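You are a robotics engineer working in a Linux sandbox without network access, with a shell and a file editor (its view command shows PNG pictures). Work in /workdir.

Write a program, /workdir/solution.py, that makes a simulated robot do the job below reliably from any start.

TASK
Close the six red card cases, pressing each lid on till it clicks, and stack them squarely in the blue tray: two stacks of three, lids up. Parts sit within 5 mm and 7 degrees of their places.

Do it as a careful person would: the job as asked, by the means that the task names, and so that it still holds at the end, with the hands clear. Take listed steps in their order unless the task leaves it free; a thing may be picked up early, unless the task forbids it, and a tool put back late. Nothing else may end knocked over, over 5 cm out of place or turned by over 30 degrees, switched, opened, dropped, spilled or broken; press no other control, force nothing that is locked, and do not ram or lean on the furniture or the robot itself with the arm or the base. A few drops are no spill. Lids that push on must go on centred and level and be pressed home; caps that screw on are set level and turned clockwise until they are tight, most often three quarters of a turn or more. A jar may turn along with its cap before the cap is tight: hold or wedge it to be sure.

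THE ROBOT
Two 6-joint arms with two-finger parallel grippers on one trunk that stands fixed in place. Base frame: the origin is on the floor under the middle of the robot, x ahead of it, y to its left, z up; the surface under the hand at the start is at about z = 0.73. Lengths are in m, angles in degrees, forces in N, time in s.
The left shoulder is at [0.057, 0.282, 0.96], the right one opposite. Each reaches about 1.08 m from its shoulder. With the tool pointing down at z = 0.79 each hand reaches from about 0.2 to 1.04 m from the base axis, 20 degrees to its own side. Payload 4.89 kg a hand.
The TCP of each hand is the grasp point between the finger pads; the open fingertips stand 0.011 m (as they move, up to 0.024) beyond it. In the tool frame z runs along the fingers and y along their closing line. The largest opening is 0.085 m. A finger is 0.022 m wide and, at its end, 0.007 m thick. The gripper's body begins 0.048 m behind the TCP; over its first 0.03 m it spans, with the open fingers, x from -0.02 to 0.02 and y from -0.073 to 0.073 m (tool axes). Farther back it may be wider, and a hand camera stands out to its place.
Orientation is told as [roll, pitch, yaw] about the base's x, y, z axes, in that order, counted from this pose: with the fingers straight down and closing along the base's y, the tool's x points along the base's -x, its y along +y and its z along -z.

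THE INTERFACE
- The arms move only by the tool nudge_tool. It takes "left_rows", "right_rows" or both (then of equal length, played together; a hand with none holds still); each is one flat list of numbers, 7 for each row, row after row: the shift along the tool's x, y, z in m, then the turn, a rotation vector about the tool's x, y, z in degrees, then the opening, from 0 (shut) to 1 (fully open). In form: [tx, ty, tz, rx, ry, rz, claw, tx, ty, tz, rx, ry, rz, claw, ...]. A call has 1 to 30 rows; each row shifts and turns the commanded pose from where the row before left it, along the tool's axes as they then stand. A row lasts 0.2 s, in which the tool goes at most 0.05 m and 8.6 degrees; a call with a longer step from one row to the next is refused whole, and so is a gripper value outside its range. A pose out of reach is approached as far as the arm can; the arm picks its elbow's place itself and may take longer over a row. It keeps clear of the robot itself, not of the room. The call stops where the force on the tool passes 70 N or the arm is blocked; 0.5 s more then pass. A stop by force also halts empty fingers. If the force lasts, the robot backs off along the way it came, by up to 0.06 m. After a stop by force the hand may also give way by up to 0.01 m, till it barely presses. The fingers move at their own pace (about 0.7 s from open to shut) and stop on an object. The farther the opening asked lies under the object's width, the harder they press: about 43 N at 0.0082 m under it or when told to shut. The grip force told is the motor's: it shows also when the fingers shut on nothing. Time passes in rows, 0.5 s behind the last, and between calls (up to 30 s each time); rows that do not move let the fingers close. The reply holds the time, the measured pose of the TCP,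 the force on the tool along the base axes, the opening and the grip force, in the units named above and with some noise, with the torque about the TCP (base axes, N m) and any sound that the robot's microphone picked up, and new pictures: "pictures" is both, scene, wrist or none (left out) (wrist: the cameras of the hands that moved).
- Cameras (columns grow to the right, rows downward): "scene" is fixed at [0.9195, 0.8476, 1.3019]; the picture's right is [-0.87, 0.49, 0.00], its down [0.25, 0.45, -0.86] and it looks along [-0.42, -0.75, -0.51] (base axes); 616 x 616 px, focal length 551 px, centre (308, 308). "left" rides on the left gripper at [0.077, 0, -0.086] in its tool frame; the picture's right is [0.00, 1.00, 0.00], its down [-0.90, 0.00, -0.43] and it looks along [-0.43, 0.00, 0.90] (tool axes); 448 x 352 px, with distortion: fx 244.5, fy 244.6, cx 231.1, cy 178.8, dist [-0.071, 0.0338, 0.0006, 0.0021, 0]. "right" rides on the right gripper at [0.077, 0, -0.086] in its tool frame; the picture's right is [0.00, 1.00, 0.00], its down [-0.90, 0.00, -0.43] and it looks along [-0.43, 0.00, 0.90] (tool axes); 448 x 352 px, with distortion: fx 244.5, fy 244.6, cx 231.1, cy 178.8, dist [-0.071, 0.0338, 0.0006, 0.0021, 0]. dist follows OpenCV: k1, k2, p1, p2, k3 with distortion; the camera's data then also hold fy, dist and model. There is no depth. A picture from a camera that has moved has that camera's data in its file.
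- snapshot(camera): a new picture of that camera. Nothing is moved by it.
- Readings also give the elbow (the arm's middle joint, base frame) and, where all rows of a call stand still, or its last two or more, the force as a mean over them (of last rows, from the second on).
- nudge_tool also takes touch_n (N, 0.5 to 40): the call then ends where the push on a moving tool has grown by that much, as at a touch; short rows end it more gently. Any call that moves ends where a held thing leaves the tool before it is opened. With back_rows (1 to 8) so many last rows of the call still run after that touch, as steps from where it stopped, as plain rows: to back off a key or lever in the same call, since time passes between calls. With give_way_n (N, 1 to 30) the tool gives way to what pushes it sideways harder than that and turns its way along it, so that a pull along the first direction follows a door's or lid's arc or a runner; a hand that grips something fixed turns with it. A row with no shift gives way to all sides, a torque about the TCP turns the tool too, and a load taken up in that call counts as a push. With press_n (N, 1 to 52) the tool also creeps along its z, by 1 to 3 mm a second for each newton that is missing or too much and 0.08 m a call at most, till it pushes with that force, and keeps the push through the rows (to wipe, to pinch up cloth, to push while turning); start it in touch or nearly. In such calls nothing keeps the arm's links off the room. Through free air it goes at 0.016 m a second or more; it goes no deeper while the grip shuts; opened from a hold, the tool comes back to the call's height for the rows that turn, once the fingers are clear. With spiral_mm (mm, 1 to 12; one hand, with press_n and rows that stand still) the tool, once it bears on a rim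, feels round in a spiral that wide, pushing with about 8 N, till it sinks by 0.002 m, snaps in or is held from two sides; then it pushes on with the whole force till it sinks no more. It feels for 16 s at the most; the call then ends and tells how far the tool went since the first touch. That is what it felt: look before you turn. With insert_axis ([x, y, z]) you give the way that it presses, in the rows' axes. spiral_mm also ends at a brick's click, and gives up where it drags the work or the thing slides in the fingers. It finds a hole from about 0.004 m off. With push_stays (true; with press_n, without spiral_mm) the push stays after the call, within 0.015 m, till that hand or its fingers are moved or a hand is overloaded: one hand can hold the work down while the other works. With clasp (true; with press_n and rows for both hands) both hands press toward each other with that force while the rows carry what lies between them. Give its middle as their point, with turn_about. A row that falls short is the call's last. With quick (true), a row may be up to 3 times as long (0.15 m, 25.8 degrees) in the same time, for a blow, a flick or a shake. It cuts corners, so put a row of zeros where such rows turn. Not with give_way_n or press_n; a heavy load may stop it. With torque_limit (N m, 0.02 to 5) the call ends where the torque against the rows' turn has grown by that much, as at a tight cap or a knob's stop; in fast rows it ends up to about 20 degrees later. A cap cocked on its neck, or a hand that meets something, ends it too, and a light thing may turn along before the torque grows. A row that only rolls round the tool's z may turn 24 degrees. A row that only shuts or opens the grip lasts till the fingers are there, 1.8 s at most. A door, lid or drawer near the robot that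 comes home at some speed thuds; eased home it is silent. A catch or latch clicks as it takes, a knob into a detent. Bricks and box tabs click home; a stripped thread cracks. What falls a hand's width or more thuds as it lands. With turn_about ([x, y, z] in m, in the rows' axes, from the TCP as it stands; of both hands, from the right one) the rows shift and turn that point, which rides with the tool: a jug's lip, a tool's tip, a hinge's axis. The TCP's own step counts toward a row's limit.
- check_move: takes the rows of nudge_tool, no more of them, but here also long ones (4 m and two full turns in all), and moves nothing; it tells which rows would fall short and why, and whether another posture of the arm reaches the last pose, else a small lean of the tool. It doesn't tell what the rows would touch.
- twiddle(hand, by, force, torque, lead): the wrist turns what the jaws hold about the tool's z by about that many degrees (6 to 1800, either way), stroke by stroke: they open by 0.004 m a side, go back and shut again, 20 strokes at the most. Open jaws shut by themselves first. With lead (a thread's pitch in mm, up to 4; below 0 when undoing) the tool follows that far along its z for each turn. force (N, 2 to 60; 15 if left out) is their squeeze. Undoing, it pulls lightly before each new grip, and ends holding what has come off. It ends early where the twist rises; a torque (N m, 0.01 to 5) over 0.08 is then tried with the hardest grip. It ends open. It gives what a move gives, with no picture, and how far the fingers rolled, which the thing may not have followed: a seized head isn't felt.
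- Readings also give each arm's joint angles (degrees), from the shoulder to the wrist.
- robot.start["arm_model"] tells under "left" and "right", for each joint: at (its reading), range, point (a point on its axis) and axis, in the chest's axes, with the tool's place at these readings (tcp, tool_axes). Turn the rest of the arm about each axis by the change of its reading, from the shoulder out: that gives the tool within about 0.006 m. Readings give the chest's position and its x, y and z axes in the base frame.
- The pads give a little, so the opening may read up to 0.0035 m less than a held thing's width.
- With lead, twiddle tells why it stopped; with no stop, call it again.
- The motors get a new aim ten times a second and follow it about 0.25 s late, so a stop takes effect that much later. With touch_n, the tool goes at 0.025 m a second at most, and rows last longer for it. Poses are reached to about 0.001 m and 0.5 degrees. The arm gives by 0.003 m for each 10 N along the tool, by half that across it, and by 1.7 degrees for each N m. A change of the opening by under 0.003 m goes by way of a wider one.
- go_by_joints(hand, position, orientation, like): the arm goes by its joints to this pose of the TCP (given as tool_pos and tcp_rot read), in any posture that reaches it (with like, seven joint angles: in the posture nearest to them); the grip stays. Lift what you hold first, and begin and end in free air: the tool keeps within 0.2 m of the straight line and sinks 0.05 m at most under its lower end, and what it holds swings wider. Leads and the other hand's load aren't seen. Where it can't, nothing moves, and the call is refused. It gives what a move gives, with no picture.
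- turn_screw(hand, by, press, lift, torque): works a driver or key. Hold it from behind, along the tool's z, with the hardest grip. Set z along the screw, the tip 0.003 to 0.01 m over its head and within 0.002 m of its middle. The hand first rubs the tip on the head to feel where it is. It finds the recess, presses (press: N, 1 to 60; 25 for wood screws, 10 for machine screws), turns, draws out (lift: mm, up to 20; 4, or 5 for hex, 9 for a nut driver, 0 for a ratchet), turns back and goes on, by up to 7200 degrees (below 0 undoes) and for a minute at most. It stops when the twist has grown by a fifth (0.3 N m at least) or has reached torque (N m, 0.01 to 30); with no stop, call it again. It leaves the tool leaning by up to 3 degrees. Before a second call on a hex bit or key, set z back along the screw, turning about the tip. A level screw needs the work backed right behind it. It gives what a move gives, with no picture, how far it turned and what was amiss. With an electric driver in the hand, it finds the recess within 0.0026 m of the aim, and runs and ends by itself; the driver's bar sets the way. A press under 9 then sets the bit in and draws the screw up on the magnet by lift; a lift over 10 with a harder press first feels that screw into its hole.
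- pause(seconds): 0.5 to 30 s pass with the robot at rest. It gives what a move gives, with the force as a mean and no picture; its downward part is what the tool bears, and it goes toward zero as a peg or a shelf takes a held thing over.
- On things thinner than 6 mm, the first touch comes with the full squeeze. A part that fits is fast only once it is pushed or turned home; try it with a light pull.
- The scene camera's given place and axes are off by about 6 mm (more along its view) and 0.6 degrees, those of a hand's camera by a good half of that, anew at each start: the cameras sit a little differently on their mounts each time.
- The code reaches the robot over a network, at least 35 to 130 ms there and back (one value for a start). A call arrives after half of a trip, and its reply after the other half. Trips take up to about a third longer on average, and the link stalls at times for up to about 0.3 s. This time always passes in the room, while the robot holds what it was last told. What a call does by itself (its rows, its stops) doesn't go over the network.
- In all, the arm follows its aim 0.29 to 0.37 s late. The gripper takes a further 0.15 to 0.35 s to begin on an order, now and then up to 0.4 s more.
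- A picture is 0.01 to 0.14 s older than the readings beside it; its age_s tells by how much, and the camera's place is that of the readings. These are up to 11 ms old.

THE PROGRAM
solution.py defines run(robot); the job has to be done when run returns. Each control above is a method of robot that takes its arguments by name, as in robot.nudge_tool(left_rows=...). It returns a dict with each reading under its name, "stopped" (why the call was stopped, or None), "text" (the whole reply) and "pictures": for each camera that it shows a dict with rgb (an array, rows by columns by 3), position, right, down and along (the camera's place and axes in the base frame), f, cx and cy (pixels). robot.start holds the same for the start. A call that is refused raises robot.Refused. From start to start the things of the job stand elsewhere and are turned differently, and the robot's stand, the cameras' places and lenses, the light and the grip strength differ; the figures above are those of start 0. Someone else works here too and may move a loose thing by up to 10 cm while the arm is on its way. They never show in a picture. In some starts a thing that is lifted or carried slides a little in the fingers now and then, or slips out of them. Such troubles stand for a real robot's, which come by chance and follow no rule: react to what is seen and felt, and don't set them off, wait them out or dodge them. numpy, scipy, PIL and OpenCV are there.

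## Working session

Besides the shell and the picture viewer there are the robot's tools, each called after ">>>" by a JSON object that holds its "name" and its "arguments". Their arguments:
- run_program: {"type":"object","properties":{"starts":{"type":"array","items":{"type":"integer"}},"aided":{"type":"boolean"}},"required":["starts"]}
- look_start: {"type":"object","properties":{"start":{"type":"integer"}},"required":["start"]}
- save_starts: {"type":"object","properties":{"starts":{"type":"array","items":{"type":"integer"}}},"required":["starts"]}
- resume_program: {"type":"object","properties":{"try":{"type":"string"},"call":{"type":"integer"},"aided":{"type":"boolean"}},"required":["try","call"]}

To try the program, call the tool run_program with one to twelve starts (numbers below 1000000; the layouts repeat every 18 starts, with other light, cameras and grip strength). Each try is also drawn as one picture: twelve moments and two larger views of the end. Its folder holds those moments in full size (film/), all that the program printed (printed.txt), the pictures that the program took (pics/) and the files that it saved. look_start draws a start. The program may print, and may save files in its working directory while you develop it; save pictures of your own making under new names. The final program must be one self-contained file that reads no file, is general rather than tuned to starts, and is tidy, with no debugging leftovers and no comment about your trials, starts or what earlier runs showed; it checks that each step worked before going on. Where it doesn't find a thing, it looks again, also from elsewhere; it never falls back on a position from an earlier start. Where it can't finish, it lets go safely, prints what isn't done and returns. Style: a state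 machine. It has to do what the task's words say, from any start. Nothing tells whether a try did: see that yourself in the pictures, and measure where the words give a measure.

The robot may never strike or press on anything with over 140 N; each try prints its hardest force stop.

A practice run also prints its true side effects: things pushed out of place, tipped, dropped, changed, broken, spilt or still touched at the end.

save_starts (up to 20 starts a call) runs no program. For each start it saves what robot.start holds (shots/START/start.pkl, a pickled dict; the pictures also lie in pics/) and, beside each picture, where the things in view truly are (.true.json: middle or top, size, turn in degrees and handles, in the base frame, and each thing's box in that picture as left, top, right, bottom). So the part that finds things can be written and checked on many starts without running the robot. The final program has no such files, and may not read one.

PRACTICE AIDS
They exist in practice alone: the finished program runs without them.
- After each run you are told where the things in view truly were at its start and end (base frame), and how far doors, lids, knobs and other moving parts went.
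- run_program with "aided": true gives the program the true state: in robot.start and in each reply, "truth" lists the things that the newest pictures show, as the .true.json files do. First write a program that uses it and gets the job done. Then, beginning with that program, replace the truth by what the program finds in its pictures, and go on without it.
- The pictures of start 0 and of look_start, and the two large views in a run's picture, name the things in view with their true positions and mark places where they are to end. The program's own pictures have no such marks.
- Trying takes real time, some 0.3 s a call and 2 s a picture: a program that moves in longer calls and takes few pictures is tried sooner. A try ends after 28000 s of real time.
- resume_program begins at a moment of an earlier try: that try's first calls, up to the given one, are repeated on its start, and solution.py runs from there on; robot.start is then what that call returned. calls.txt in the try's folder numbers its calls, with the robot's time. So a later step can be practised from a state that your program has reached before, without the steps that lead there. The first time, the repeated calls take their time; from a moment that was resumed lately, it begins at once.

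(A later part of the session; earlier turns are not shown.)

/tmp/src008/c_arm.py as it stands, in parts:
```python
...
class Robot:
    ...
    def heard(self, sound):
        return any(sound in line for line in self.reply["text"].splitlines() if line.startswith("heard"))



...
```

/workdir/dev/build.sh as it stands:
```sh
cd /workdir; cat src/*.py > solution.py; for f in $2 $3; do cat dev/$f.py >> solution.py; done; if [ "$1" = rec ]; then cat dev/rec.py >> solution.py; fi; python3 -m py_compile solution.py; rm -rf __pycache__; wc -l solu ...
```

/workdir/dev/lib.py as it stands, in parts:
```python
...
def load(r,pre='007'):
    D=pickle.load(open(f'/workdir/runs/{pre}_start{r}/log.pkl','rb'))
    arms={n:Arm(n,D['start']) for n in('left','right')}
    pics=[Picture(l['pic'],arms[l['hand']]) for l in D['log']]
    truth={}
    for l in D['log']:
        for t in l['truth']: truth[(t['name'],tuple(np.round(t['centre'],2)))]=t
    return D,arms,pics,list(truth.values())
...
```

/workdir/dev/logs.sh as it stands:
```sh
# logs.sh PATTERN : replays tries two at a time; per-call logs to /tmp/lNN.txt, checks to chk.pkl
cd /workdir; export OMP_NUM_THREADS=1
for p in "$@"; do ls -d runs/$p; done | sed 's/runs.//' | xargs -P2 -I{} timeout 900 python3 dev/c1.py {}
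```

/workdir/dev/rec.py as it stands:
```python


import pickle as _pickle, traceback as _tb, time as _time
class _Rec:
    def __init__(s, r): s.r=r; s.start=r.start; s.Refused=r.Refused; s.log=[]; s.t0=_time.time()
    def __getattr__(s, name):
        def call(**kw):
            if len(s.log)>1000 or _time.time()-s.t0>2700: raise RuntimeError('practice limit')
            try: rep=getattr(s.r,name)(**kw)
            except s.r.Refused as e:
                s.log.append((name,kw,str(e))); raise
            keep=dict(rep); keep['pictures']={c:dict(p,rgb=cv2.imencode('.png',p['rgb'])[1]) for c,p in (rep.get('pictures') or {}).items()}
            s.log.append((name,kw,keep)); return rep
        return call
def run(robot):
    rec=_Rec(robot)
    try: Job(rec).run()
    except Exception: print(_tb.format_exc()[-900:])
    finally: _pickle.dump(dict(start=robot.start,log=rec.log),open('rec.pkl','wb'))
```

>>> {"name": "run_program", "arguments": {"starts": [133,134,135,136,137,138,139,140,141,142], "aided": true}}

```text
start 133: the program ran to its end; ended at 783 s after 443 calls; force stops 0; side effects: none; picture: runs/020_start133/film.png
truly, at the start (base frame, m): red case base middle [0.599, -0.006, 0.753], turned -1.0 degrees; red case base middle [0.699, 0.421, 0.753], turned 66.0 degrees; red case base middle [0.816, 0.205, 0.753], turned -92.0 degrees; red case base middle [0.577, -0.328, 0.753], turned 9.0 degrees; red case base middle [0.704, -0.198, 0.753], turned 94.0 degrees; red case base middle [0.816, -0.355, 0.753], turned -88.0 degrees; red case lid middle [0.574, 0.373, 0.753], turned -83.0 degrees; red case lid middle [0.703, 0.208, 0.753], turned 92.0 degrees; red case lid middle [0.817, 0.365, 0.753], turned -88.0 degrees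; red case lid middle [0.594, -0.125, 0.753], turned 93.0 degrees; red case lid middle [0.703, -0.357, 0.753], turned -93.0 degrees; red case lid middle [0.818, -0.195, 0.753], turned 88.0 degrees; closing kit board middle [0.708, 0.005, 0.748], turned -90.0 degrees; stacking tray middle [0.748, 0.005, 0.749], turned -90.0 degrees
truly, at the end (base frame, m): red case base middle [0.747, -0.053, 0.759], turned 0.0 degrees; red case base middle [0.748, 0.064, 0.759], turned 0.0 degrees; red case base middle [0.748, 0.064, 0.784], turned -180.0 degrees; red case base middle [0.747, -0.052, 0.809], turned -180.0 degrees; red case base middle [0.748, -0.051, 0.784], turned -180.0 degrees; red case base middle [0.75, 0.063, 0.809], turned 0.0 degrees; red case lid middle [0.748, 0.064, 0.762], turned 180.0 degrees; red case lid middle [0.747, -0.052, 0.812], turned -180.0 degrees; red case lid middle [0.748, -0.051, 0.787], turned -180.0 degrees; red case lid middle [0.747, -0.053, 0.762], turned 0.0 degrees; red case lid middle [0.748, 0.064, 0.787], turned -180.0 degrees; red case lid middle [0.75, 0.063, 0.812], turned 180.0 degrees; reject base with a missing corner middle [0.42, 0.71, 0.861], turned 98.0 degrees; ribbed case lid middle [0.27, 0.74, 0.864], turned -7.0 degrees; card case middle [0.27, 0.74, 0.861], turned -7.0 degrees
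SLIDE: the upturned lid is not where it was
Done: six closed cases stand in the tray, in two stacks of three.

start 134: the program ran to its end; ended at 898 s after 433 calls; force stops 0; side effects: none; picture: runs/020_start134/film.png
truly, at the start (base frame, m): red case base middle [0.749, 0.22, 0.753], turned 23.0 degrees; red case base middle [1.004, 0.293, 0.753], turned 42.0 degrees; red case base middle [0.969, 0.098, 0.753], turned -137.0 degrees; red case base middle [0.342, -0.189, 0.752], turned -150.0 degrees; red case base middle [0.59, -0.097, 0.753], turned 124.0 degrees; red case base middle [0.573, -0.298, 0.753], turned -133.0 degrees; red case lid middle [0.951, 0.431, 0.75], turned -163.0 degrees; red case lid middle [0.892, 0.18, 0.753], turned 47.0 degrees; red case lid middle [1.083, 0.21, 0.753], turned -133.0 degrees; red case lid middle [0.552, 0.052, 0.753], turned -141.0 degrees; red case lid middle [0.492, -0.219, 0.753], turned -138.0 degrees; red case lid middle [0.688, -0.186, 0.753], turned 43.0 degrees; stacking tray middle [0.78, 0.005, 0.749], turned -135.0 degrees; closing kit board middle [0.752, 0.033, 0.748], turned -135.0 degrees
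truly, at the end (base frame, m): red case base middle [0.821, 0.044, 0.809], turned 135.0 degrees; red case base middle [0.82, 0.046, 0.759], turned -45.0 degrees; red case base middle [0.738, -0.036, 0.809], turned -45.0 degrees; red case base middle [0.822, 0.044, 0.784], turned 135.0 degrees; red case base middle [0.738, -0.036, 0.784], turned -45.0 degrees; red case lid middle [0.821, 0.044, 0.812], turned -45.0 degrees; red case lid middle [0.738, -0.036, 0.812], turned 135.0 degrees; red case lid middle [0.738, -0.036, 0.762], turned -45.0 degrees; red case lid middle [0.738, -0.036, 0.787], turned -45.0 degrees; red case lid middle [0.822, 0.044, 0.787], turned 135.0 degrees; red case lid middle [0.82, 0.046, 0.762], turned 135.0 degrees; blue t-shirt middle [0.786, -0.564, 0.774]
Done: six closed cases stand in the tray, in two stacks of three.

start 135: the program ran to its end; ended at 695 s after 387 calls; force stops 0; side effects: none; picture: runs/020_start135/film.png
truly, at the start (base frame, m): red case base middle [0.641, 0.21, 0.753], turned -87.0 degrees; red case base middle [0.753, 0.367, 0.753], turned 87.0 degrees; red case base middle [0.866, 0.205, 0.753], turned -92.0 degrees; red case base middle [0.613, -0.403, 0.753], turned -1.0 degrees; red case base middle [0.754, -0.198, 0.753], turned 94.0 degrees; red case base middle [0.869, -0.298, 0.753], turned -97.0 degrees; red case lid middle [0.638, 0.367, 0.753], turned -92.0 degrees; red case lid middle [0.753, 0.208, 0.753], turned 92.0 degrees; red case lid middle [0.867, 0.365, 0.753], turned -88.0 degrees; red case lid middle [0.639, -0.198, 0.753], turned -88.0 degrees; red case lid middle [0.753, -0.357, 0.753], turned -93.0 degrees; red case lid middle [0.642, 0.045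, 0.753], turned 157.0 degrees; closing kit board middle [0.758, 0.005, 0.748], turned -90.0 degrees; stacking tray middle [0.798, 0.005, 0.749], turned -90.0 degrees
truly, at the end (base frame, m): red case base middle [0.798, 0.063, 0.759], turned 180.0 degrees; red case base middle [0.798, 0.063, 0.809], turned 0.0 degrees; red case base middle [0.798, 0.063, 0.784], turned 180.0 degrees; red case base middle [0.797, -0.053, 0.809], turned -180.0 degrees; red case base middle [0.798, -0.053, 0.784], turned 0.0 degrees; red case lid middle [0.798, 0.063, 0.762], turned 180.0 degrees; red case lid middle [0.798, 0.063, 0.812], turned 0.0 degrees; red case lid middle [0.799, -0.052, 0.762], turned -180.0 degrees; red case lid middle [0.797, -0.053, 0.812], turned 0.0 degrees; red case lid middle [0.798, 0.063, 0.787], turned 180.0 degrees; red case lid middle [0.798, -0.053, 0.787], turned 180.0 degrees
Done: six closed cases stand in the tray, in two stacks of three.

start 136: the program ran to its end; ended at 689 s after 381 calls; force stops 0; side effects: none; picture: runs/020_start136/film.png
truly, at the start (base frame, m): red case base middle [0.625, 0.243, 0.753], turned 99.0 degrees; red case base middle [0.753, 0.367, 0.753], turned 87.0 degrees; red case base middle [0.866, 0.205, 0.753], turned -92.0 degrees; red case base middle [0.64, -0.357, 0.753], turned -93.0 degrees; red case base middle [0.734, -0.2, 0.753], turned 117.0 degrees; red case base middle [0.866, -0.355, 0.753], turned -88.0 degrees; red case lid middle [0.618, 0.407, 0.753], turned -75.0 degrees; red case lid middle [0.753, 0.208, 0.753], turned 92.0 degrees; red case lid middle [0.867, 0.365, 0.753], turned -88.0 degrees; red case lid middle [0.594, -0.178, 0.753], turned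 91.0 degrees; red case lid middle [0.753, -0.357, 0.753], turned -93.0 degrees; red case lid middle [0.868, -0.195, 0.753], turned 88.0 degrees; closing kit board middle [0.758, 0.005, 0.748], turned -90.0 degrees; stacking tray middle [0.798, 0.005, 0.749], turned -90.0 degrees
truly, at the end (base frame, m): red case base middle [0.799, 0.062, 0.759], turned 0.0 degrees; red case base middle [0.798, 0.063, 0.809], turned 0.0 degrees; red case base middle [0.798, 0.062, 0.784], turned 180.0 degrees; red case base middle [0.797, -0.054, 0.784], turned 0.0 degrees; red case base middle [0.796, -0.054, 0.759], turned -180.0 degrees; red case base middle [0.796, -0.053, 0.809], turned 0.0 degrees; red case lid middle [0.798, 0.063, 0.812], turned -180.0 degrees; red case lid middle [0.799, 0.062, 0.762], turned 0.0 degrees; red case lid middle [0.796, -0.054, 0.762], turned -180.0 degrees; red case lid middle [0.797, -0.054, 0.787], turned -180.0 degrees; red case lid middle [0.798, 0.062, 0.787], turned 180.0 degrees; red case lid middle [0.796, -0.053, 0.812], turned -180.0 degrees; reject base with a missing corner middle [0.47, 0.71, 0.861], turned 98.0 degrees; ribbed case lid middle [0.32, 0.74, 0.864], turned -7.0 degrees; card case middle [0.32, 0.74, 0.861], turned -7.0 degrees
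CLOSE: the lid is no longer held as it was taken
Done: six closed cases stand in the tray, in two stacks of three.

start 137: the program ran to its end; ended at 873 s after 470 calls; force stops 0; side effects: none; picture: runs/020_start137/film.png
truly, at the start (base frame, m): red case base middle [0.769, 0.18, 0.753], turned 128.0 degrees; red case base middle [1.004, 0.222, 0.753], turned 42.0 degrees; red case base middle [0.969, 0.028, 0.753], turned -137.0 degrees; red case base middle [0.412, -0.21, 0.753], turned -138.0 degrees; red case base middle [0.627, -0.196, 0.753], turned -142.0 degrees; red case base middle [0.573, -0.368, 0.753], turned -133.0 degrees; red case lid middle [0.948, 0.357, 0.752], turned 58.0 degrees; red case lid middle [0.892, 0.11, 0.753], turned 47.0 degrees; red case lid middle [1.083, 0.14, 0.753], turned -133.0 degrees; red case lid middle [0.524, -0.097, 0.753], turned -133.0 degrees; red case lid middle [0.492, -0.29, 0.753], turned -138.0 degrees; red case lid middle [0.668, 0.056, 0.753], turned 147.0 degrees; stacking tray middle [0.78, -0.066, 0.749], turned -135.0 degrees; closing kit board middle [0.752, -0.037, 0.748], turned -135.0 degrees
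truly, at the end (base frame, m): red case base middle [0.822, -0.025, 0.759], turned 135.0 degrees; red case base middle [0.822, -0.025, 0.784], turned 135.0 degrees; red case base middle [0.821, -0.025, 0.809], turned -45.0 degrees; red case base middle [0.739, -0.106, 0.784], turned -45.0 degrees; red case base middle [0.741, -0.107, 0.809], turned -44.0 degrees; red case lid middle [0.739, -0.106, 0.787], turned 135.0 degrees; red case lid middle [0.822, -0.025, 0.787], turned 135.0 degrees; red case lid middle [0.741, -0.108, 0.762], turned -45.0 degrees; red case lid middle [0.741, -0.107, 0.812], turned -44.0 degrees; red case lid middle [0.821, -0.025, 0.812], turned -45.0 degrees; red case lid middle [0.822, -0.025, 0.762], turned 135.0 degrees
PICK: the upturned lid slipped out of the left hand
Done: six closed cases stand in the tray, in two stacks of three.

start 138: the program ran to its end; ended at 635 s after 358 calls; force stops 0; side effects: none; picture: runs/020_start138/film.png
truly, at the start (base frame, m): red case base middle [0.641, 0.21, 0.753], turned -87.0 degrees; red case base middle [0.753, 0.367, 0.753], turned 87.0 degrees; red case base middle [0.857, 0.21, 0.753], turned 98.0 degrees; red case base middle [0.62, -0.374, 0.753], turned 16.0 degrees; red case base middle [0.754, -0.198, 0.753], turned 94.0 degrees; red case base middle [0.866, -0.38, 0.753], turned -89.0 degrees; red case lid middle [0.638, 0.367, 0.753], turned -92.0 degrees; red case lid middle [0.634, 0.052, 0.753], turned -77.0 degrees; red case lid middle [0.867, 0.365, 0.753], turned -88.0 degrees; red case lid middle [0.624, -0.103, 0.753], turned 80.0 degrees; red case lid middle [0.753, -0.357, 0.753], turned -93.0 degrees; red case lid middle [0.868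, -0.195, 0.753], turned 88.0 degrees; closing kit board middle [0.758, 0.005, 0.748], turned -90.0 degrees
truly, at the end (base frame, m): red case base middle [0.798, 0.062, 0.759], turned 180.0 degrees; red case base middle [0.799, 0.062, 0.809], turned 1.0 degrees; red case base middle [0.799, 0.062, 0.784], turned 0.0 degrees; red case base middle [0.797, -0.053, 0.784], turned -180.0 degrees; red case base middle [0.799, -0.054, 0.809], turned 0.0 degrees; red case lid middle [0.799, 0.062, 0.812], turned -180.0 degrees; red case lid middle [0.798, 0.062, 0.762], turned 180.0 degrees; red case lid middle [0.797, -0.053, 0.762], turned -180.0 degrees; red case lid middle [0.797, -0.053, 0.787], turned -179.0 degrees; red case lid middle [0.799, 0.062, 0.787], turned -180.0 degrees; red case lid middle [0.799, -0.054, 0.812], turned -180.0 degrees; reject base with a missing corner middle [0.47, 0.71, 0.861], turned 98.0 degrees; ribbed case lid middle [0.32, 0.74, 0.864], turned -7.0 degrees
Done: six closed cases stand in the tray, in two stacks of three.

start 139: the program ran to its end; ended at 720 s after 400 calls; force stops 0; side effects: none; picture: runs/020_start139/film.png
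truly, at the start (base frame, m): red case base middle [0.632, 0.198, 0.753], turned -107.0 degrees; red case base middle [0.753, 0.417, 0.753], turned 87.0 degrees; red case base middle [0.866, 0.255, 0.753], turned -92.0 degrees; red case base middle [0.64, -0.307, 0.753], turned -93.0 degrees; red case base middle [0.754, -0.148, 0.753], turned 94.0 degrees; red case base middle [0.866, -0.305, 0.753], turned -88.0 degrees; red case lid middle [0.627, 0.438, 0.753], turned -3.0 degrees; red case lid middle [0.753, 0.258, 0.753], turned 92.0 degrees; red case lid middle [0.867, 0.415, 0.753], turned -88.0 degrees; red case lid middle [0.639, -0.148, 0.753], turned -88.0 degrees; red case lid middle [0.753, -0.307, 0.753], turned -93.0 degrees; red case lid middle [0.868, -0.145, 0.753], turned 88.0 degrees; closing kit board middle [0.758, 0.055, 0.748], turned -90.0 degrees; stacking tray middle [0.798, 0.055, 0.749], turned -90.0 degrees
truly, at the end (base frame, m): red case base middle [0.798, 0.113, 0.759], turned 180.0 degrees; red case base middle [0.797, 0.114, 0.809], turned 0.0 degrees; red case base middle [0.797, 0.114, 0.784], turned 180.0 degrees; red case base middle [0.8, -0.001, 0.784], turned 0.0 degrees; red case base middle [0.799, -0.002, 0.759], turned 180.0 degrees; red case base middle [0.799, -0.003, 0.809], turned 0.0 degrees; red case lid middle [0.798, 0.113, 0.762], turned 180.0 degrees; red case lid middle [0.797, 0.114, 0.812], turned 0.0 degrees; red case lid middle [0.799, -0.002, 0.762], turned -180.0 degrees; red case lid middle [0.8, -0.001, 0.787], turned 0.0 degrees; red case lid middle [0.797, 0.114, 0.787], turned 180.0 degrees; red case lid middle [0.799, -0.003, 0.812], turned 180.0 degrees; reject base with a missing corner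 middle [0.47, 0.76, 0.861], turned 98.0 degrees; ribbed case lid middle [0.32, 0.79, 0.864], turned -7.0 degrees; card case middle [0.32, 0.79, 0.861], turned -7.0 degrees
PICK: the lid is not where it was
Done: six closed cases stand in the tray, in two stacks of three.

start 140: the program ran to its end; ended at 717 s after 411 calls; force stops 0; side effects: none; picture: runs/020_start140/film.png
truly, at the start (base frame, m): red case base middle [0.626, 0.236, 0.753], turned 165.0 degrees; red case base middle [0.753, 0.417, 0.753], turned 87.0 degrees; red case base middle [0.866, 0.255, 0.753], turned -92.0 degrees; red case base middle [0.64, -0.307, 0.753], turned -93.0 degrees; red case base middle [0.754, -0.148, 0.753], turned 94.0 degrees; red case base middle [0.866, -0.305, 0.753], turned -88.0 degrees; red case lid middle [0.638, 0.417, 0.753], turned -92.0 degrees; red case lid middle [0.753, 0.258, 0.753], turned 92.0 degrees; red case lid middle [0.867, 0.415, 0.753], turned -88.0 degrees; red case lid middle [0.605, 0.095, 0.753], turned 98.0 degrees; red case lid middle [0.753, -0.307, 0.753], turned -93.0 degrees; red case lid middle [0.868, -0.145, 0.753], turned 88.0 degrees; closing kit board middle [0.758, 0.055, 0.748], turned -90.0 degrees; stacking tray middle [0.798, 0.055, 0.749], turned -90.0 degrees
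truly, at the end (base frame, m): red case base middle [0.796, -0.004, 0.784], turned 179.0 degrees; red case base middle [0.798, 0.113, 0.784], turned 1.0 degrees; red case base middle [0.798, 0.112, 0.759], turned 180.0 degrees; red case base middle [0.797, -0.004, 0.809], turned 0.0 degrees; red case base middle [0.797, -0.004, 0.759], turned 179.0 degrees; red case base middle [0.798, 0.111, 0.809], turned 0.0 degrees; red case lid middle [0.796, -0.004, 0.787], turned 179.0 degrees; red case lid middle [0.798, 0.113, 0.787], turned 0.0 degrees; red case lid middle [0.797, -0.004, 0.812], turned 180.0 degrees; red case lid middle [0.797, -0.004, 0.762], turned 179.0 degrees; red case lid middle [0.798, 0.112, 0.762], turned 0.0 degrees; red case lid middle [0.798, 0.111, 0.812], turned 180.0 degrees; reject base with a missing corner middle [0.47, 0.76, 0.861], turned 98.0 degrees; ribbed case lid middle [0.32, 0.79, 0.864], turned -7.0 degrees; card case middle [0.32, 0.79, 0.861], turned -7.0 degrees
CLOSE: the base is not where it was
Done: six closed cases stand in the tray, in two stacks of three.

start 141: the program ran to its end; ended at 829 s after 435 calls; force stops 0; side effects: none; picture: runs/020_start141/film.png
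truly, at the start (base frame, m): red case base middle [0.673, 0.232, 0.753], turned -115.0 degrees; red case base middle [0.794, 0.531, 0.753], turned -101.0 degrees; red case base middle [0.916, 0.305, 0.753], turned -92.0 degrees; red case base middle [0.677, -0.35, 0.751], turned -119.0 degrees; red case base middle [0.804, -0.098, 0.753], turned 94.0 degrees; red case base middle [0.916, -0.255, 0.753], turned -88.0 degrees; red case lid middle [0.659, 0.563, 0.749], turned 103.0 degrees; red case lid middle [0.803, 0.308, 0.753], turned 92.0 degrees; red case lid middle [0.917, 0.465, 0.753], turned -88.0 degrees; red case lid middle [0.675, -0.056, 0.753], turned -163.0 degrees; red case lid middle [0.803, -0.257, 0.753], turned -93.0 degrees; red case lid middle [0.918, -0.095, 0.753], turned 88.0 degrees; closing kit board middle [0.808, 0.105, 0.748], turned -90.0 degrees; stacking tray middle [0.848, 0.105, 0.749], turned -90.0 degrees
truly, at the end (base frame, m): red case base middle [0.848, 0.163, 0.759], turned -180.0 degrees; red case base middle [0.849, 0.048, 0.784], turned 179.0 degrees; red case base middle [0.849, 0.047, 0.809], turned -180.0 degrees; red case base middle [0.849, 0.163, 0.784], turned 180.0 degrees; red case base middle [0.851, 0.163, 0.809], turned 0.0 degrees; red case lid middle [0.849, 0.048, 0.787], turned 0.0 degrees; red case lid middle [0.849, 0.047, 0.812], turned 0.0 degrees; red case lid middle [0.849, 0.163, 0.787], turned -180.0 degrees; red case lid middle [0.851, 0.163, 0.812], turned 0.0 degrees; red case lid middle [0.848, 0.163, 0.762], turned -180.0 degrees; red case lid middle [0.848, 0.048, 0.762], turned -180.0 degrees; reject base with a missing corner middle [0.52, 0.81, 0.861], turned 98.0 degrees; ribbed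 case lid middle [0.37, 0.84, 0.864], turned -7.0 degrees
Done: six closed cases stand in the tray, in two stacks of three.

start 142: the program ran to its end; ended at 748 s after 414 calls; force stops 0; side effects: none; picture: runs/020_start142/film.png
truly, at the start (base frame, m): red case base middle [0.741, 0.21, 0.753], turned -87.0 degrees; red case base middle [0.853, 0.367, 0.753], turned 87.0 degrees; red case base middle [0.966, 0.205, 0.753], turned -92.0 degrees; red case base middle [0.74, -0.357, 0.753], turned -93.0 degrees; red case base middle [0.87, -0.202, 0.753], turned 112.0 degrees; red case base middle [0.966, -0.355, 0.753], turned -88.0 degrees; red case lid middle [0.738, 0.367, 0.753], turned -92.0 degrees; red case lid middle [0.853, 0.208, 0.753], turned 92.0 degrees; red case lid middle [0.967, 0.365, 0.753], turned -88.0 degrees; red case lid middle [0.739, -0.198, 0.753], turned -88.0 degrees; red case lid middle [0.853, -0.357, 0.753], turned -93.0 degrees; red case lid middle [0.735, -0.048, 0.753], turned -94.0 degrees; closing kit board middle [0.858, 0.005, 0.748], turned -90.0 degrees
truly, at the end (base frame, m): red case base middle [0.898, 0.063, 0.784], turned 180.0 degrees; red case base middle [0.897, 0.063, 0.809], turned 0.0 degrees; red case base middle [0.898, 0.062, 0.759], turned -180.0 degrees; red case base middle [0.897, -0.053, 0.784], turned 0.0 degrees; red case base middle [0.897, -0.053, 0.809], turned 0.0 degrees; red case lid middle [0.897, 0.063, 0.812], turned -180.0 degrees; red case lid middle [0.898, 0.062, 0.762], turned 0.0 degrees; red case lid middle [0.897, -0.053, 0.812], turned 0.0 degrees; red case lid middle [0.897, -0.053, 0.787], turned 0.0 degrees; red case lid middle [0.898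, 0.063, 0.787], turned 180.0 degrees; red case lid middle [0.897, -0.052, 0.762], turned 0.0 degrees; ribbed case lid middle [0.42, 0.74, 0.864], turned -7.0 degrees; reject base with a missing corner middle [0.57, 0.71, 0.861], turned 98.0 degrees; card case middle [0.42, 0.74, 0.861], turned -7.0 degrees; ribbed case lid middle [0.24, 0.73, 0.864], turned 2.0 degrees; card case middle [0.24, 0.73, 0.861], turned 2.0 degrees
Done: six closed cases stand in the tray, in two stacks of three.
```

```bash
cd /workdir; tail -n 30 /tmp/b_t18.txt /tmp/b_r.txt; cat dev/p5.py; export OMP_NUM_THREADS=1; python - <<'EOF'
import pickle,glob
for d in sorted(glob.glob('/workdir/runs/019_*')+glob.glob('/workdir/runs/020_*')):
    D=pickle.load(open(d+'/rec.pkl','rb')); heard=[]; fmax=0
    for i,(n,kw,r) in enumerate(D['log']):
        if isinstance(r,str): heard.append(('REF',i,r[:50])); continue
        heard+=[(i,l[6:60]) for l in r['text'].splitlines() if l.startswith('heard')]
        for h in('left','right'):
            if h+'_force' in r: fmax=max(fmax,sum(v*v for v in r[h+'_force'])**.5)
    print(d[-12:],'snaps',sum('snap' in h[1] for h in heard if h[0]!='REF'),[h for h in heard if h[0]=='REF' or 'snap' not in h[1]],round(fmax))
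EOF
```

```text
==> /tmp/b_t18.txt <==
0 of 37

==> /tmp/b_r.txt <==
016_start107 506 r MISS bcccll [0, 1] 87s [('base', [656, 18, 776], 0), ('lid', [656, 18, 778], 0)] 
018_start119 383 r ok bbbbbblllluu [0, 0] 22s [('lid', [517, -285, 773], 16)] 
     lid at [ 649.0 -194.2  757.0] e [109.0 -82.2   4.0] yaw 1 tilt 2/0
     upturned lid at [ 517.1 -286.3  781.0] e [ 0.1 -1.3  8.0] yaw 1 tilt 8/16
     base at [ 531.5 -312.1  757.2] e [-44.5  65.9   4.2] yaw 0 tilt 4/0
018_start119 407 r ok bbbbbblllllu [0, 0] 27s [('lid', [517, -285, 773], 16)] 
     lid at [ 649.4 -194.7  756.9] e [109.4 -82.7   3.9] yaw 1 tilt 2/0
     base at [ 532.1 -312.7  756.2] e [-43.9  65.3   3.2] yaw 0 tilt 2/0
     lid at [ 517.2 -286.1  786.3] e [ 0.2 -1.1 13.3] yaw 1 tilt 3/16
# every set-down over the tray: true offset of the held case from its place before and after the last descent, and at the end
exec(open('/workdir/dev/lib.py').read())
np.set_printoptions(precision=1,suppress=True,linewidth=200,floatmode='fixed',sign=' ')
A=[]
for d in sorted(sum([glob.glob(f'/workdir/runs/{p}/rec.pkl') for p in sys.argv[1:]],[])):
    D=pickle.load(open(d,'rb')); arms={n:Arm(n,D['start']) for n in('left','right')}; rel={}; tray=None; line=None
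    for i,(n,k,rep) in enumerate(D['log']):
        if isinstance(rep,str): continue
        if n=='snapshot':
            a=arms[k['camera']]
            for t in rep.get('truth') or []:
                if 'tray' in t['name']: tray=t
                if t['name']=='red case lid' and t['centre'][2]>.785 and np.linalg.norm(t['centre']-a.pose[:3,3])<.04 and a.opening<.083:
                    rel.setdefault(a.name,[]).append(inverse(a.pose)@flat_pose(*t['centre'],t['yaw']))
            if line:
                c=[t for t in rep['truth'] if t['name']=='red case lid' and np.linalg.norm(t['centre']-where)<.012]
                if c and a.opening>.083: fin=e(inverse(T)@shift(*c[0]['centre']))[:2]; print(line,'final',fin); A.append([*e0,*e1,*fin]); line=None
            continue
        before={h:a.pose for h,a in arms.items()}
        for a in arms.values(): a.read(rep)
        for h,a in arms.items():
            if a.opening>.083 or a.opening<.07: rel.pop(h,None)
            if h+'_rows' in k and 'touch_n' in k and h in rel and tray:
                R=np.mean(rel[h][-2:],0); T=flat_pose(*tray['centre'][:2],BOARD_Z,tray['yaw']); C=inverse(T)@a.pose@R; C0=inverse(T)@before[h]@R
                if abs(abs(C[0,3])-.058)<.02 and abs(C[1,3])<.02:
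                    e=lambda C:np.array([C[0,3]-.058*np.sign(C[0,3]),C[1,3],C[2,3]-.014-POCKET_FLOOR])*1000
                    e0,e1=e(C0)[:2],e(C)[:2]; where=(a.pose@R)[:3,3]; line=f"{d.split('/')[-2]} {i} {h[0]} {e0} {e(C)}"
A=np.array(A); print('rms before',np.sqrt((A[:,:2]**2).mean(0)),'touch',np.sqrt((A[:,2:4]**2).mean(0)),'final',np.sqrt((A[:,4:]**2).mean(0)),'descent',(A[:,2:4]-A[:,:2]).std(0),'release',(A[:,4:]-A[:,2:4]).std(0))
019_start125 snaps 6 [] 11
019_start126 snaps 6 [] 12
019_start127 snaps 6 [] 10
019_start128 snaps 6 [] 10
019_start129 snaps 6 [] 10
019_start130 snaps 6 [] 12
019_start131 snaps 6 [] 9
019_start132 snaps 6 [] 11
020_start133 snaps 6 [] 12
020_start134 snaps 6 [] 11
020_start135 snaps 6 [] 12
020_start136 snaps 6 [] 12
020_start137 snaps 6 [] 12
020_start138 snaps 6 [] 10
020_start139 snaps 6 [] 12
020_start140 snaps 6 [] 12
020_start141 snaps 6 [] 10
020_start142 snaps 6 [] 11
```

```bash
cd /workdir; sh dev/build.sh rec drop; tail -n 20 /tmp/b_r.txt | cut -c1-150
```

```text
1869 solution.py
016_start107 506 r MISS bcccll [0, 1] 87s [('base', [656, 18, 776], 0), ('lid', [656, 18, 778], 0)] 
018_start119 383 r ok bbbbbblllluu [0, 0] 22s [('lid', [517, -285, 773], 16)] 
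     lid at [ 649.0 -194.2  757.0] e [109.0 -82.2   4.0] yaw 1 tilt 2/0
     upturned lid at [ 517.1 -286.3  781.0] e [ 0.1 -1.3  8.0] yaw 1 tilt 8/16
     base at [ 531.5 -312.1  757.2] e [-44.5  65.9   4.2] yaw 0 tilt 4/0
018_start119 407 r ok bbbbbblllllu [0, 0] 27s [('lid', [517, -285, 773], 16)] 
     lid at [ 649.4 -194.7  756.9] e [109.4 -82.7   3.9] yaw 1 tilt 2/0
     base at [ 532.1 -312.7  756.2] e [-43.9  65.3   3.2] yaw 0 tilt 2/0
     lid at [ 517.2 -286.1  786.3] e [ 0.2 -1.1 13.3] yaw 1 tilt 3/16
018_start119 495 r ok bbbbbcllluu [0, 0] 17s [('base', [539, -115, 775], 180)] 
     base at [ 539.6 -112.9  753.0] e [  0.6   2.1 -22.0] yaw 90 tilt 0/180
     lid at [ 538.5 -116.5  780.2] e [-1.5 -4.5 27.2] yaw 90 tilt 1/0
```

>>> {"name": "run_program", "arguments": {"starts": [149,150,152,155,159,160,145,147], "aided": true}}

```text
start 149: the program ran to its end; ended at 1001 s after 576 calls; force stops 0; side effects: none; picture: runs/021_start149/film.png
truly, at the start (base frame, m): red case base middle [0.681, 0.197, 0.753], turned 90.0 degrees; red case base middle [0.813, 0.396, 0.753], turned 85.0 degrees; red case base middle [0.832, 0.206, 0.753], turned 161.0 degrees; red case base middle [0.664, -0.333, 0.753], turned -175.0 degrees; red case base middle [0.804, -0.198, 0.753], turned 94.0 degrees; red case base middle [0.916, -0.355, 0.753], turned -88.0 degrees; red case lid middle [0.686, 0.449, 0.752], turned -113.0 degrees; red case lid middle [0.674, 0.018, 0.753], turned 135.0 degrees; red case lid middle [0.917, 0.365, 0.753], turned -88.0 degrees; red case lid middle [0.666, -0.134, 0.753], turned -8.0 degrees; red case lid middle [0.803, -0.357, 0.753], turned -93.0 degrees; red case lid middle [0.918, -0.195,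 0.753], turned 88.0 degrees; closing kit board middle [0.808, 0.005, 0.748], turned -90.0 degrees
truly, at the end (base frame, m): red case base middle [0.848, 0.064, 0.759], turned 0.0 degrees; red case base middle [0.849, 0.064, 0.784], turned 0.0 degrees; red case base middle [0.848, 0.063, 0.809], turned 0.0 degrees; red case base middle [0.851, -0.052, 0.784], turned -180.0 degrees; red case base middle [0.85, -0.053, 0.809], turned 0.0 degrees; red case lid middle [0.849, 0.064, 0.787], turned 180.0 degrees; red case lid middle [0.849, -0.053, 0.762], turned -180.0 degrees; red case lid middle [0.851, -0.052, 0.787], turned -180.0 degrees; red case lid middle [0.848, 0.063, 0.812], turned -180.0 degrees; red case lid middle [0.848, 0.064, 0.762], turned 180.0 degrees; red case lid middle [0.85, -0.053, 0.812], turned 180.0 degrees; reject base with a missing corner middle [0.52, 0.71, 0.861], turned 98.0 degrees; ribbed case lid middle [0.37, 0.74, 0.864], turned -7.0 degrees; card case middle [0.37, 0.74, 0.861], turned -7.0 degrees; ribbed case lid middle [0.19, 0.73, 0.864], turned 2.0 degrees; card case middle [0.19, 0.73, 0.861], turned 2.0 degrees
SLIDE: the lid is not where it was
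CLOSE: the lid slipped out of the left hand
practice drop lid [0.678 0.329 0.789]
CLOSE: dropped
practice drop lid [0.706 0.249 0.79 ]
CLOSE: dropped
practice drop case [ 0.778 -0.053  0.793]
STACK: dropped
Done: six closed cases stand in the tray, in two stacks of three.

start 150: the program ran to its end; ended at 1039 s after 578 calls; force stops 0; side effects: none; picture: runs/021_start150/film.png
truly, at the start (base frame, m): red case base middle [0.722, 0.219, 0.753], turned -108.0 degrees; red case base middle [0.853, 0.417, 0.753], turned 87.0 degrees; red case base middle [0.966, 0.255, 0.753], turned -92.0 degrees; red case base middle [0.729, -0.367, 0.753], turned 67.0 degrees; red case base middle [0.742, -0.159, 0.753], turned 179.0 degrees; red case base middle [0.966, -0.305, 0.753], turned -88.0 degrees; red case lid middle [0.738, 0.417, 0.753], turned -92.0 degrees; red case lid middle [0.853, 0.258, 0.753], turned 92.0 degrees; red case lid middle [0.967, 0.415, 0.753], turned -88.0 degrees; red case lid middle [0.767, 0.05, 0.753], turned -98.0 degrees; red case lid middle [0.853, -0.307, 0.753], turned -93.0 degrees; red case lid middle [0.968, -0.145, 0.753], turned 88.0 degrees; closing kit board middle [0.858, 0.055, 0.748], turned -90.0 degrees; stacking tray middle [0.898, 0.055, 0.749], turned -90.0 degrees
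truly, at the end (base frame, m): red case base middle [0.898, 0.114, 0.784], turned 180.0 degrees; red case base middle [0.899, 0.114, 0.809], turned 0.0 degrees; red case base middle [0.899, 0.113, 0.759], turned -180.0 degrees; red case base middle [0.899, -0.003, 0.784], turned -180.0 degrees; red case base middle [0.899, -0.003, 0.809], turned 0.0 degrees; red case lid middle [0.899, 0.114, 0.812], turned -180.0 degrees; red case lid middle [0.899, -0.002, 0.762], turned 180.0 degrees; red case lid middle [0.899, -0.003, 0.812], turned 0.0 degrees; red case lid middle [0.899, -0.003, 0.787], turned -180.0 degrees; red case lid middle [0.898, 0.114, 0.787], turned 0.0 degrees; red case lid middle [0.899, 0.113, 0.762], turned 0.0 degrees; reject base with a missing corner middle [0.57, 0.76, 0.861], turned 98.0 degrees
practice drop lid [0.846 0.282 0.788]
CLOSE: dropped
practice drop lid [ 0.824 -0.064  0.788]
CLOSE: dropped
practice drop base [0.829 0.169 0.792]
MOVE: dropped
Done: six closed cases stand in the tray, in two stacks of three.

start 152: the program ran to its end; ended at 1153 s after 581 calls; force stops 0; side effects: none; picture: runs/021_start152/film.png
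truly, at the start (base frame, m): red case base middle [0.749, 0.22, 0.753], turned 23.0 degrees; red case base middle [1.004, 0.293, 0.753], turned 42.0 degrees; red case base middle [0.969, 0.098, 0.753], turned -137.0 degrees; red case base middle [0.342, -0.189, 0.752], turned -150.0 degrees; red case base middle [0.59, -0.097, 0.753], turned 124.0 degrees; red case base middle [0.573, -0.298, 0.753], turned -133.0 degrees; red case lid middle [0.951, 0.431, 0.75], turned -163.0 degrees; red case lid middle [0.892, 0.18, 0.753], turned 47.0 degrees; red case lid middle [1.083, 0.21, 0.753], turned -133.0 degrees; red case lid middle [0.552, 0.052, 0.753], turned -141.0 degrees; red case lid middle [0.492, -0.219, 0.753], turned -138.0 degrees; red case lid middle [0.688, -0.186, 0.753], turned 43.0 degrees; stacking tray middle [0.78, 0.005, 0.749], turned -135.0 degrees; closing kit board middle [0.752, 0.033, 0.748], turned -135.0 degrees
truly, at the end (base frame, m): red case base middle [0.822, 0.045, 0.784], turned 135.0 degrees; red case base middle [0.822, 0.045, 0.759], turned 135.0 degrees; red case base middle [0.74, -0.037, 0.809], turned -45.0 degrees; red case base middle [0.82, 0.046, 0.809], turned 135.0 degrees; red case base middle [0.741, -0.037, 0.784], turned -45.0 degrees; red case lid middle [0.822, 0.045, 0.787], turned -45.0 degrees; red case lid middle [0.74, -0.037, 0.812], turned 135.0 degrees; red case lid middle [0.822, 0.045, 0.762], turned -45.0 degrees; red case lid middle [0.741, -0.037, 0.787], turned -45.0 degrees; red case lid middle [0.82, 0.046, 0.812], turned 135.0 degrees; red case lid middle [0.74, -0.036, 0.762], turned -45.0 degrees; blue t-shirt middle [0.786, -0.564, 0.774]
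practice drop lid [ 0.588 -0.03   0.79 ]
CLOSE: dropped
practice drop lid [0.745 0.163 0.818]
CLOSE: dropped
practice drop case [0.627 0.039 0.795]
STACK: dropped
STACK: no pocket is within reach
Done: six closed cases stand in the tray, in two stacks of three.

start 155: the program ran to its end; ended at 981 s after 514 calls; force stops 0; side effects: none; picture: runs/021_start155/film.png
truly, at the start (base frame, m): red case base middle [0.769, 0.179, 0.753], turned 128.0 degrees; red case base middle [1.004, 0.222, 0.753], turned 42.0 degrees; red case base middle [0.969, 0.027, 0.753], turned -137.0 degrees; red case base middle [0.412, -0.21, 0.753], turned -138.0 degrees; red case base middle [0.627, -0.196, 0.753], turned -142.0 degrees; red case base middle [0.573, -0.369, 0.753], turned -133.0 degrees; red case lid middle [0.948, 0.356, 0.752], turned 58.0 degrees; red case lid middle [0.892, 0.109, 0.753], turned 47.0 degrees; red case lid middle [1.083, 0.14, 0.753], turned -133.0 degrees; red case lid middle [0.524, -0.097, 0.753], turned -133.0 degrees; red case lid middle [0.492, -0.29, 0.753], turned -138.0 degrees; red case lid middle [0.668, 0.056, 0.753], turned 147.0 degrees; stacking tray middle [0.78, -0.066, 0.749], turned -135.0 degrees; closing kit board middle [0.752, -0.038, 0.748], turned -135.0 degrees
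truly, at the end (base frame, m): red case base middle [0.821, -0.025, 0.759], turned 135.0 degrees; red case base middle [0.821, -0.023, 0.784], turned 135.0 degrees; red case base middle [0.821, -0.024, 0.809], turned -45.0 degrees; red case base middle [0.739, -0.107, 0.784], turned -45.0 degrees; red case base middle [0.739, -0.108, 0.809], turned -45.0 degrees; red case lid middle [0.821, -0.025, 0.762], turned 135.0 degrees; red case lid middle [0.821, -0.023, 0.787], turned 135.0 degrees; red case lid middle [0.74, -0.106, 0.762], turned -45.0 degrees; red case lid middle [0.739, -0.108, 0.812], turned -45.0 degrees; red case lid middle [0.739, -0.107, 0.787], turned -45.0 degrees; red case lid middle [0.821, -0.024, 0.812], turned 135.0 degrees
practice drop lid [0.822 0.083 0.787]
CLOSE: dropped
practice drop lid [ 0.728 -0.106  0.796]
CLOSE: dropped
PICK: the lid is not where it was
practice drop base [0.848 0.151 0.793]
MOVE: dropped
Done: six closed cases stand in the tray, in two stacks of three.

start 159: the program ran to its end; ended at 1268 s after 745 calls; force stops 0; side effects: none; picture: runs/021_start159/film.png
truly, at the start (base frame, m): red case base middle [0.673, 0.232, 0.753], turned -115.0 degrees; red case base middle [0.794, 0.531, 0.753], turned -101.0 degrees; red case base middle [0.916, 0.305, 0.753], turned -92.0 degrees; red case base middle [0.677, -0.35, 0.751], turned -119.0 degrees; red case base middle [0.804, -0.098, 0.753], turned 94.0 degrees; red case base middle [0.916, -0.255, 0.753], turned -88.0 degrees; red case lid middle [0.659, 0.563, 0.749], turned 103.0 degrees; red case lid middle [0.803, 0.308, 0.753], turned 92.0 degrees; red case lid middle [0.917, 0.465, 0.753], turned -88.0 degrees;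 red case lid middle [0.675, -0.056, 0.753], turned -163.0 degrees; red case lid middle [0.803, -0.257, 0.753], turned -93.0 degrees; red case lid middle [0.918, -0.095, 0.753], turned 88.0 degrees
truly, at the end (base frame, m): red case base middle [0.846, 0.163, 0.809], turned 0.0 degrees; red case base middle [0.847, 0.046, 0.784], turned 180.0 degrees; red case base middle [0.848, 0.164, 0.784], turned 0.0 degrees; red case base middle [0.848, 0.163, 0.759], turned -180.0 degrees; red case base middle [0.847, 0.047, 0.809], turned 0.0 degrees; red case lid middle [0.848, 0.048, 0.762], turned 0.0 degrees; red case lid middle [0.848, 0.164, 0.787], turned 180.0 degrees; red case lid middle [0.848, 0.163, 0.762], turned 0.0 degrees; red case lid middle [0.847, 0.047, 0.812], turned 0.0 degrees; red case lid middle [0.846, 0.163, 0.812], turned 0.0 degrees; red case lid middle [0.847, 0.046, 0.787], turned 0.0 degrees; reject base with a missing corner middle [0.52, 0.81, 0.861], turned 98.0 degrees; ribbed case lid middle [0.37, 0.84, 0.864], turned -7.0 degrees
HAND_OVER: the lid is not where the other hand should hold it
practice drop lid [ 0.8   -0.159  0.807]
CLOSE: dropped
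PICK: the lid is not where it was
practice drop lid [ 0.839 -0.175  0.788]
CLOSE: dropped
practice drop case [0.802 0.216 0.795]
MOVE: dropped
CLOSE: the lid slipped out of the right hand
CLOSE: the lid is no longer held as it was taken
STACK: the case is no longer held as it was taken
Done: six closed cases stand in the tray, in two stacks of three.

start 160: the program ran to its end; ended at 822 s after 458 calls; force stops 0; side effects: none; picture: runs/021_start160/film.png
truly, at the start (base frame, m): red case base middle [0.741, 0.21, 0.753], turned -87.0 degrees; red case base middle [0.853, 0.367, 0.753], turned 87.0 degrees; red case base middle [0.966, 0.205, 0.753], turned -92.0 degrees; red case base middle [0.74, -0.357, 0.753], turned -93.0 degrees; red case base middle [0.87, -0.202, 0.753], turned 112.0 degrees; red case base middle [0.966, -0.355, 0.753], turned -88.0 degrees; red case lid middle [0.738, 0.367, 0.753], turned -92.0 degrees; red case lid middle [0.853, 0.208, 0.753], turned 92.0 degrees; red case lid middle [0.967, 0.365, 0.753], turned -88.0 degrees; red case lid middle [0.739, -0.198, 0.753], turned -88.0 degrees; red case lid middle [0.853, -0.357, 0.753], turned -93.0 degrees; red case lid middle [0.735, -0.048, 0.753], turned -94.0 degrees
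truly, at the end (base frame, m): red case base middle [0.898, 0.063, 0.759], turned 180.0 degrees; red case base middle [0.897, 0.063, 0.784], turned 0.0 degrees; red case base middle [0.897, 0.064, 0.809], turned -180.0 degrees; red case base middle [0.897, -0.053, 0.809], turned -1.0 degrees; red case base middle [0.896, -0.053, 0.784], turned 0.0 degrees; red case lid middle [0.897, 0.063, 0.787], turned 180.0 degrees; red case lid middle [0.897, 0.064, 0.812], turned 0.0 degrees; red case lid middle [0.897, -0.054, 0.762], turned 180.0 degrees; red case lid middle [0.897, -0.053, 0.812], turned -1.0 degrees; red case lid middle [0.898, 0.063, 0.762], turned 179.0 degrees; red case lid middle [0.896, -0.053, 0.787], turned 0.0 degrees; reject base with a missing corner middle [0.57, 0.71, 0.861], turned 98.0 degrees
practice drop lid [ 0.776 -0.028  0.788]
CLOSE: dropped
STACK: the case is no longer held as it was taken
Done: six closed cases stand in the tray, in two stacks of three.

start 145: the program ran to its end; ended at 890 s after 507 calls; force stops 0; side effects: none; picture: runs/021_start145/film.png
truly, at the start (base frame, m): red case base middle [0.532, 0.156, 0.753], turned 132.0 degrees; red case base middle [0.653, 0.467, 0.753], turned 87.0 degrees; red case base middle [0.766, 0.305, 0.753], turned -92.0 degrees; red case base middle [0.537, -0.194, 0.753], turned 109.0 degrees; red case base middle [0.654, -0.098, 0.753], turned 94.0 degrees; red case base middle [0.779, -0.344, 0.752], turned -84.0 degrees; red case lid middle [0.508, 0.456, 0.753], turned 79.0 degrees; red case lid middle [0.653, 0.308, 0.753], turned 92.0 degrees; red case lid middle [0.767, 0.465, 0.753], turned -88.0 degrees; red case lid middle [0.52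, -0.012, 0.753], turned -61.0 degrees; red case lid middle [0.653, -0.257, 0.753], turned -93.0 degrees; red case lid middle [0.768, -0.095, 0.753], turned 88.0 degrees; stacking tray middle [0.698, 0.105, 0.749], turned -90.0 degrees; closing kit board middle [0.658, 0.105, 0.748], turned -90.0 degrees
truly, at the end (base frame, m): red case base middle [0.698, 0.162, 0.759], turned 180.0 degrees; red case base middle [0.697, 0.163, 0.809], turned 0.0 degrees; red case base middle [0.698, 0.046, 0.809], turned 179.0 degrees; red case base middle [0.697, 0.163, 0.784], turned 180.0 degrees; red case base middle [0.697, 0.046, 0.784], turned 180.0 degrees; red case lid middle [0.698, 0.046, 0.812], turned -1.0 degrees; red case lid middle [0.697, 0.163, 0.812], turned 0.0 degrees; red case lid middle [0.697, 0.046, 0.787], turned 180.0 degrees; red case lid middle [0.698, 0.162, 0.762], turned 0.0 degrees; red case lid middle [0.697, 0.163, 0.787], turned 0.0 degrees; red case lid middle [0.697, 0.046, 0.762], turned 180.0 degrees; reject base with a missing corner middle [0.37, 0.81, 0.861], turned 98.0 degrees
HAND_OVER: the upturned lid slipped out of the right hand
practice drop lid [ 0.653 -0.162  0.806]
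CLOSE: dropped
CLOSE: the lid is no longer held as it was taken
RECOVER: the lid slipped out of the right hand
Done: six closed cases stand in the tray, in two stacks of three.

start 147: the program ran to its end; ended at 884 s after 463 calls; force stops 0; side effects: none; picture: runs/021_start147/film.png
truly, at the start (base frame, m): red case base middle [0.541, 0.31, 0.753], turned -87.0 degrees; red case base middle [0.653, 0.467, 0.753], turned 87.0 degrees; red case base middle [0.766, 0.305, 0.753], turned -92.0 degrees; red case base middle [0.54, -0.257, 0.753], turned -93.0 degrees; red case base middle [0.542, 0.114, 0.753], turned 169.0 degrees; red case base middle [0.766, -0.255, 0.753], turned -88.0 degrees; red case lid middle [0.536, 0.554, 0.752], turned -67.0 degrees; red case lid middle [0.653, 0.308, 0.753], turned 92.0 degrees; red case lid middle [0.767, 0.465, 0.753], turned -88.0 degrees; red case lid middle [0.539, -0.098, 0.753], turned -88.0 degrees; red case lid middle [0.653, -0.257, 0.753], turned -93.0 degrees; red case lid middle [0.768, -0.095, 0.753], turned 88.0 degrees; closing kit board middle [0.658, 0.105, 0.748], turned -90.0 degrees; stacking tray middle [0.698, 0.105, 0.749], turned -90.0 degrees
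truly, at the end (base frame, m): red case base middle [0.699, 0.046, 0.759], turned 180.0 degrees; red case base middle [0.7, 0.163, 0.809], turned 0.0 degrees; red case base middle [0.699, 0.047, 0.784], turned 180.0 degrees; red case base middle [0.699, 0.163, 0.784], turned -1.0 degrees; red case base middle [0.697, 0.162, 0.759], turned 180.0 degrees; red case base middle [0.698, 0.047, 0.809], turned 0.0 degrees; red case lid middle [0.699, 0.046, 0.762], turned 180.0 degrees; red case lid middle [0.699, 0.047, 0.787], turned 0.0 degrees; red case lid middle [0.697, 0.162, 0.762], turned 180.0 degrees; red case lid middle [0.699, 0.163, 0.787], turned 0.0 degrees; red case lid middle [0.7, 0.163, 0.812], turned 180.0 degrees; red case lid middle [0.698, 0.047, 0.812], turned -180.0 degrees; reject base with a missing corner middle [0.37, 0.81, 0.861], turned 98.0 degrees
practice drop lid [0.645 0.334 0.789]
CLOSE: dropped
practice drop lid [0.76  0.439 0.819]
CLOSE: dropped
practice drop lid [0.594 0.094 0.822]
MOVE: dropped
Done: six closed cases stand in the tray, in two stacks of three.
```

```bash
cd /workdir; tail -n 12 /tmp/b_r.txt | cut -c1-150; sh dev/logs.sh 021_start152 021_start159 021_start149 020_start133; grep ">>" /tmp/l152.txt /tmp/l159.txt /tmp/l149.txt /tmp/l133.txt
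```

```text
     base at [ 531.5 -312.1  757.2] e [-44.5  65.9   4.2] yaw 0 tilt 4/0
018_start119 407 r ok bbbbbblllllu [0, 0] 27s [('lid', [517, -285, 773], 16)] 
     lid at [ 649.4 -194.7  756.9] e [109.4 -82.7   3.9] yaw 1 tilt 2/0
     base at [ 532.1 -312.7  756.2] e [-43.9  65.3   3.2] yaw 0 tilt 2/0
     lid at [ 517.2 -286.1  786.3] e [ 0.2 -1.1 13.3] yaw 1 tilt 3/16
018_start119 495 r ok bbbbbcllluu [0, 0] 17s [('base', [539, -115, 775], 180)] 
     base at [ 539.6 -112.9  753.0] e [  0.6   2.1 -22.0] yaw 90 tilt 0/180
     lid at [ 538.5 -116.5  780.2] e [-1.5 -4.5 27.2] yaw 90 tilt 1/0
018_start124 341 r MISS bcccllllu [0, 0] 70s [('lid', [851, 367, 775], 0), ('lid', [759, 66, 775], 0)] 
     lid at [ 853.0  367.2  753.0] e [  2.0   0.2 -22.0] yaw 90 tilt 0/0
     lid at [ 759.1   67.9  753.0] e [  0.1   1.9 -22.0] yaw -90 tilt 0/0
5 of 65
/tmp/l152.txt:   >> 108 practice drop lid [ 0.6 -0.0  0.8]
/tmp/l152.txt:   >> 110 CLOSE: dropped
/tmp/l152.txt:   >> 245 practice drop lid [0.7 0.2 0.8]
/tmp/l152.txt:   >> 247 CLOSE: dropped
/tmp/l152.txt:   >> 371 practice drop case [0.6 0.0 0.8]
/tmp/l152.txt:   >> 373 STACK: dropped
/tmp/l152.txt:   >> 421 STACK: no pocket is within reach
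/tmp/l152.txt:   >> 580 Done: six closed cases stand in the tray, in two stacks of three.
/tmp/l159.txt:   >> 104 HAND_OVER: the lid is not where the other hand should hold it
/tmp/l159.txt:   >> 211 practice drop lid [ 0.8 -0.2  0.8]
/tmp/l159.txt:   >> 213 CLOSE: dropped
/tmp/l159.txt:   >> 239 PICK: the lid is not where it was
/tmp/l159.txt:   >> 270 practice drop lid [ 0.8 -0.2  0.8]
/tmp/l159.txt:   >> 272 CLOSE: dropped
/tmp/l159.txt:   >> 408 practice drop case [0.8 0.2 0.8]
/tmp/l159.txt:   >> 410 MOVE: dropped
/tmp/l159.txt:   >> 454 CLOSE: the lid slipped out of the right hand
/tmp/l159.txt:   >> 513 CLOSE: the lid is no longer held as it was taken
/tmp/l159.txt:   >> 631 STACK: the case is no longer held as it was taken
/tmp/l159.txt:   >> 744 Done: six closed cases stand in the tray, in two stacks of three.
/tmp/l149.txt:   >> 35 SLIDE: the lid is not where it was
/tmp/l149.txt:   >> 90 CLOSE: the lid slipped out of the left hand
/tmp/l149.txt:   >> 131 practice drop lid [0.7 0.3 0.8]
/tmp/l149.txt:   >> 133 CLOSE: dropped
/tmp/l149.txt:   >> 261 practice drop lid [0.7 0.2 0.8]
/tmp/l149.txt:   >> 263 CLOSE: dropped
/tmp/l149.txt:   >> 408 practice drop case [ 0.8 -0.1  0.8]
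/tmp/l149.txt:   >> 410 STACK: dropped
/tmp/l149.txt:   >> 575 Done: six closed cases stand in the tray, in two stacks of three.
/tmp/l133.txt:   >> 35 SLIDE: the upturned lid is not where it was
/tmp/l133.txt:   >> 442 Done: six closed cases stand in the tray, in two stacks of three.
```

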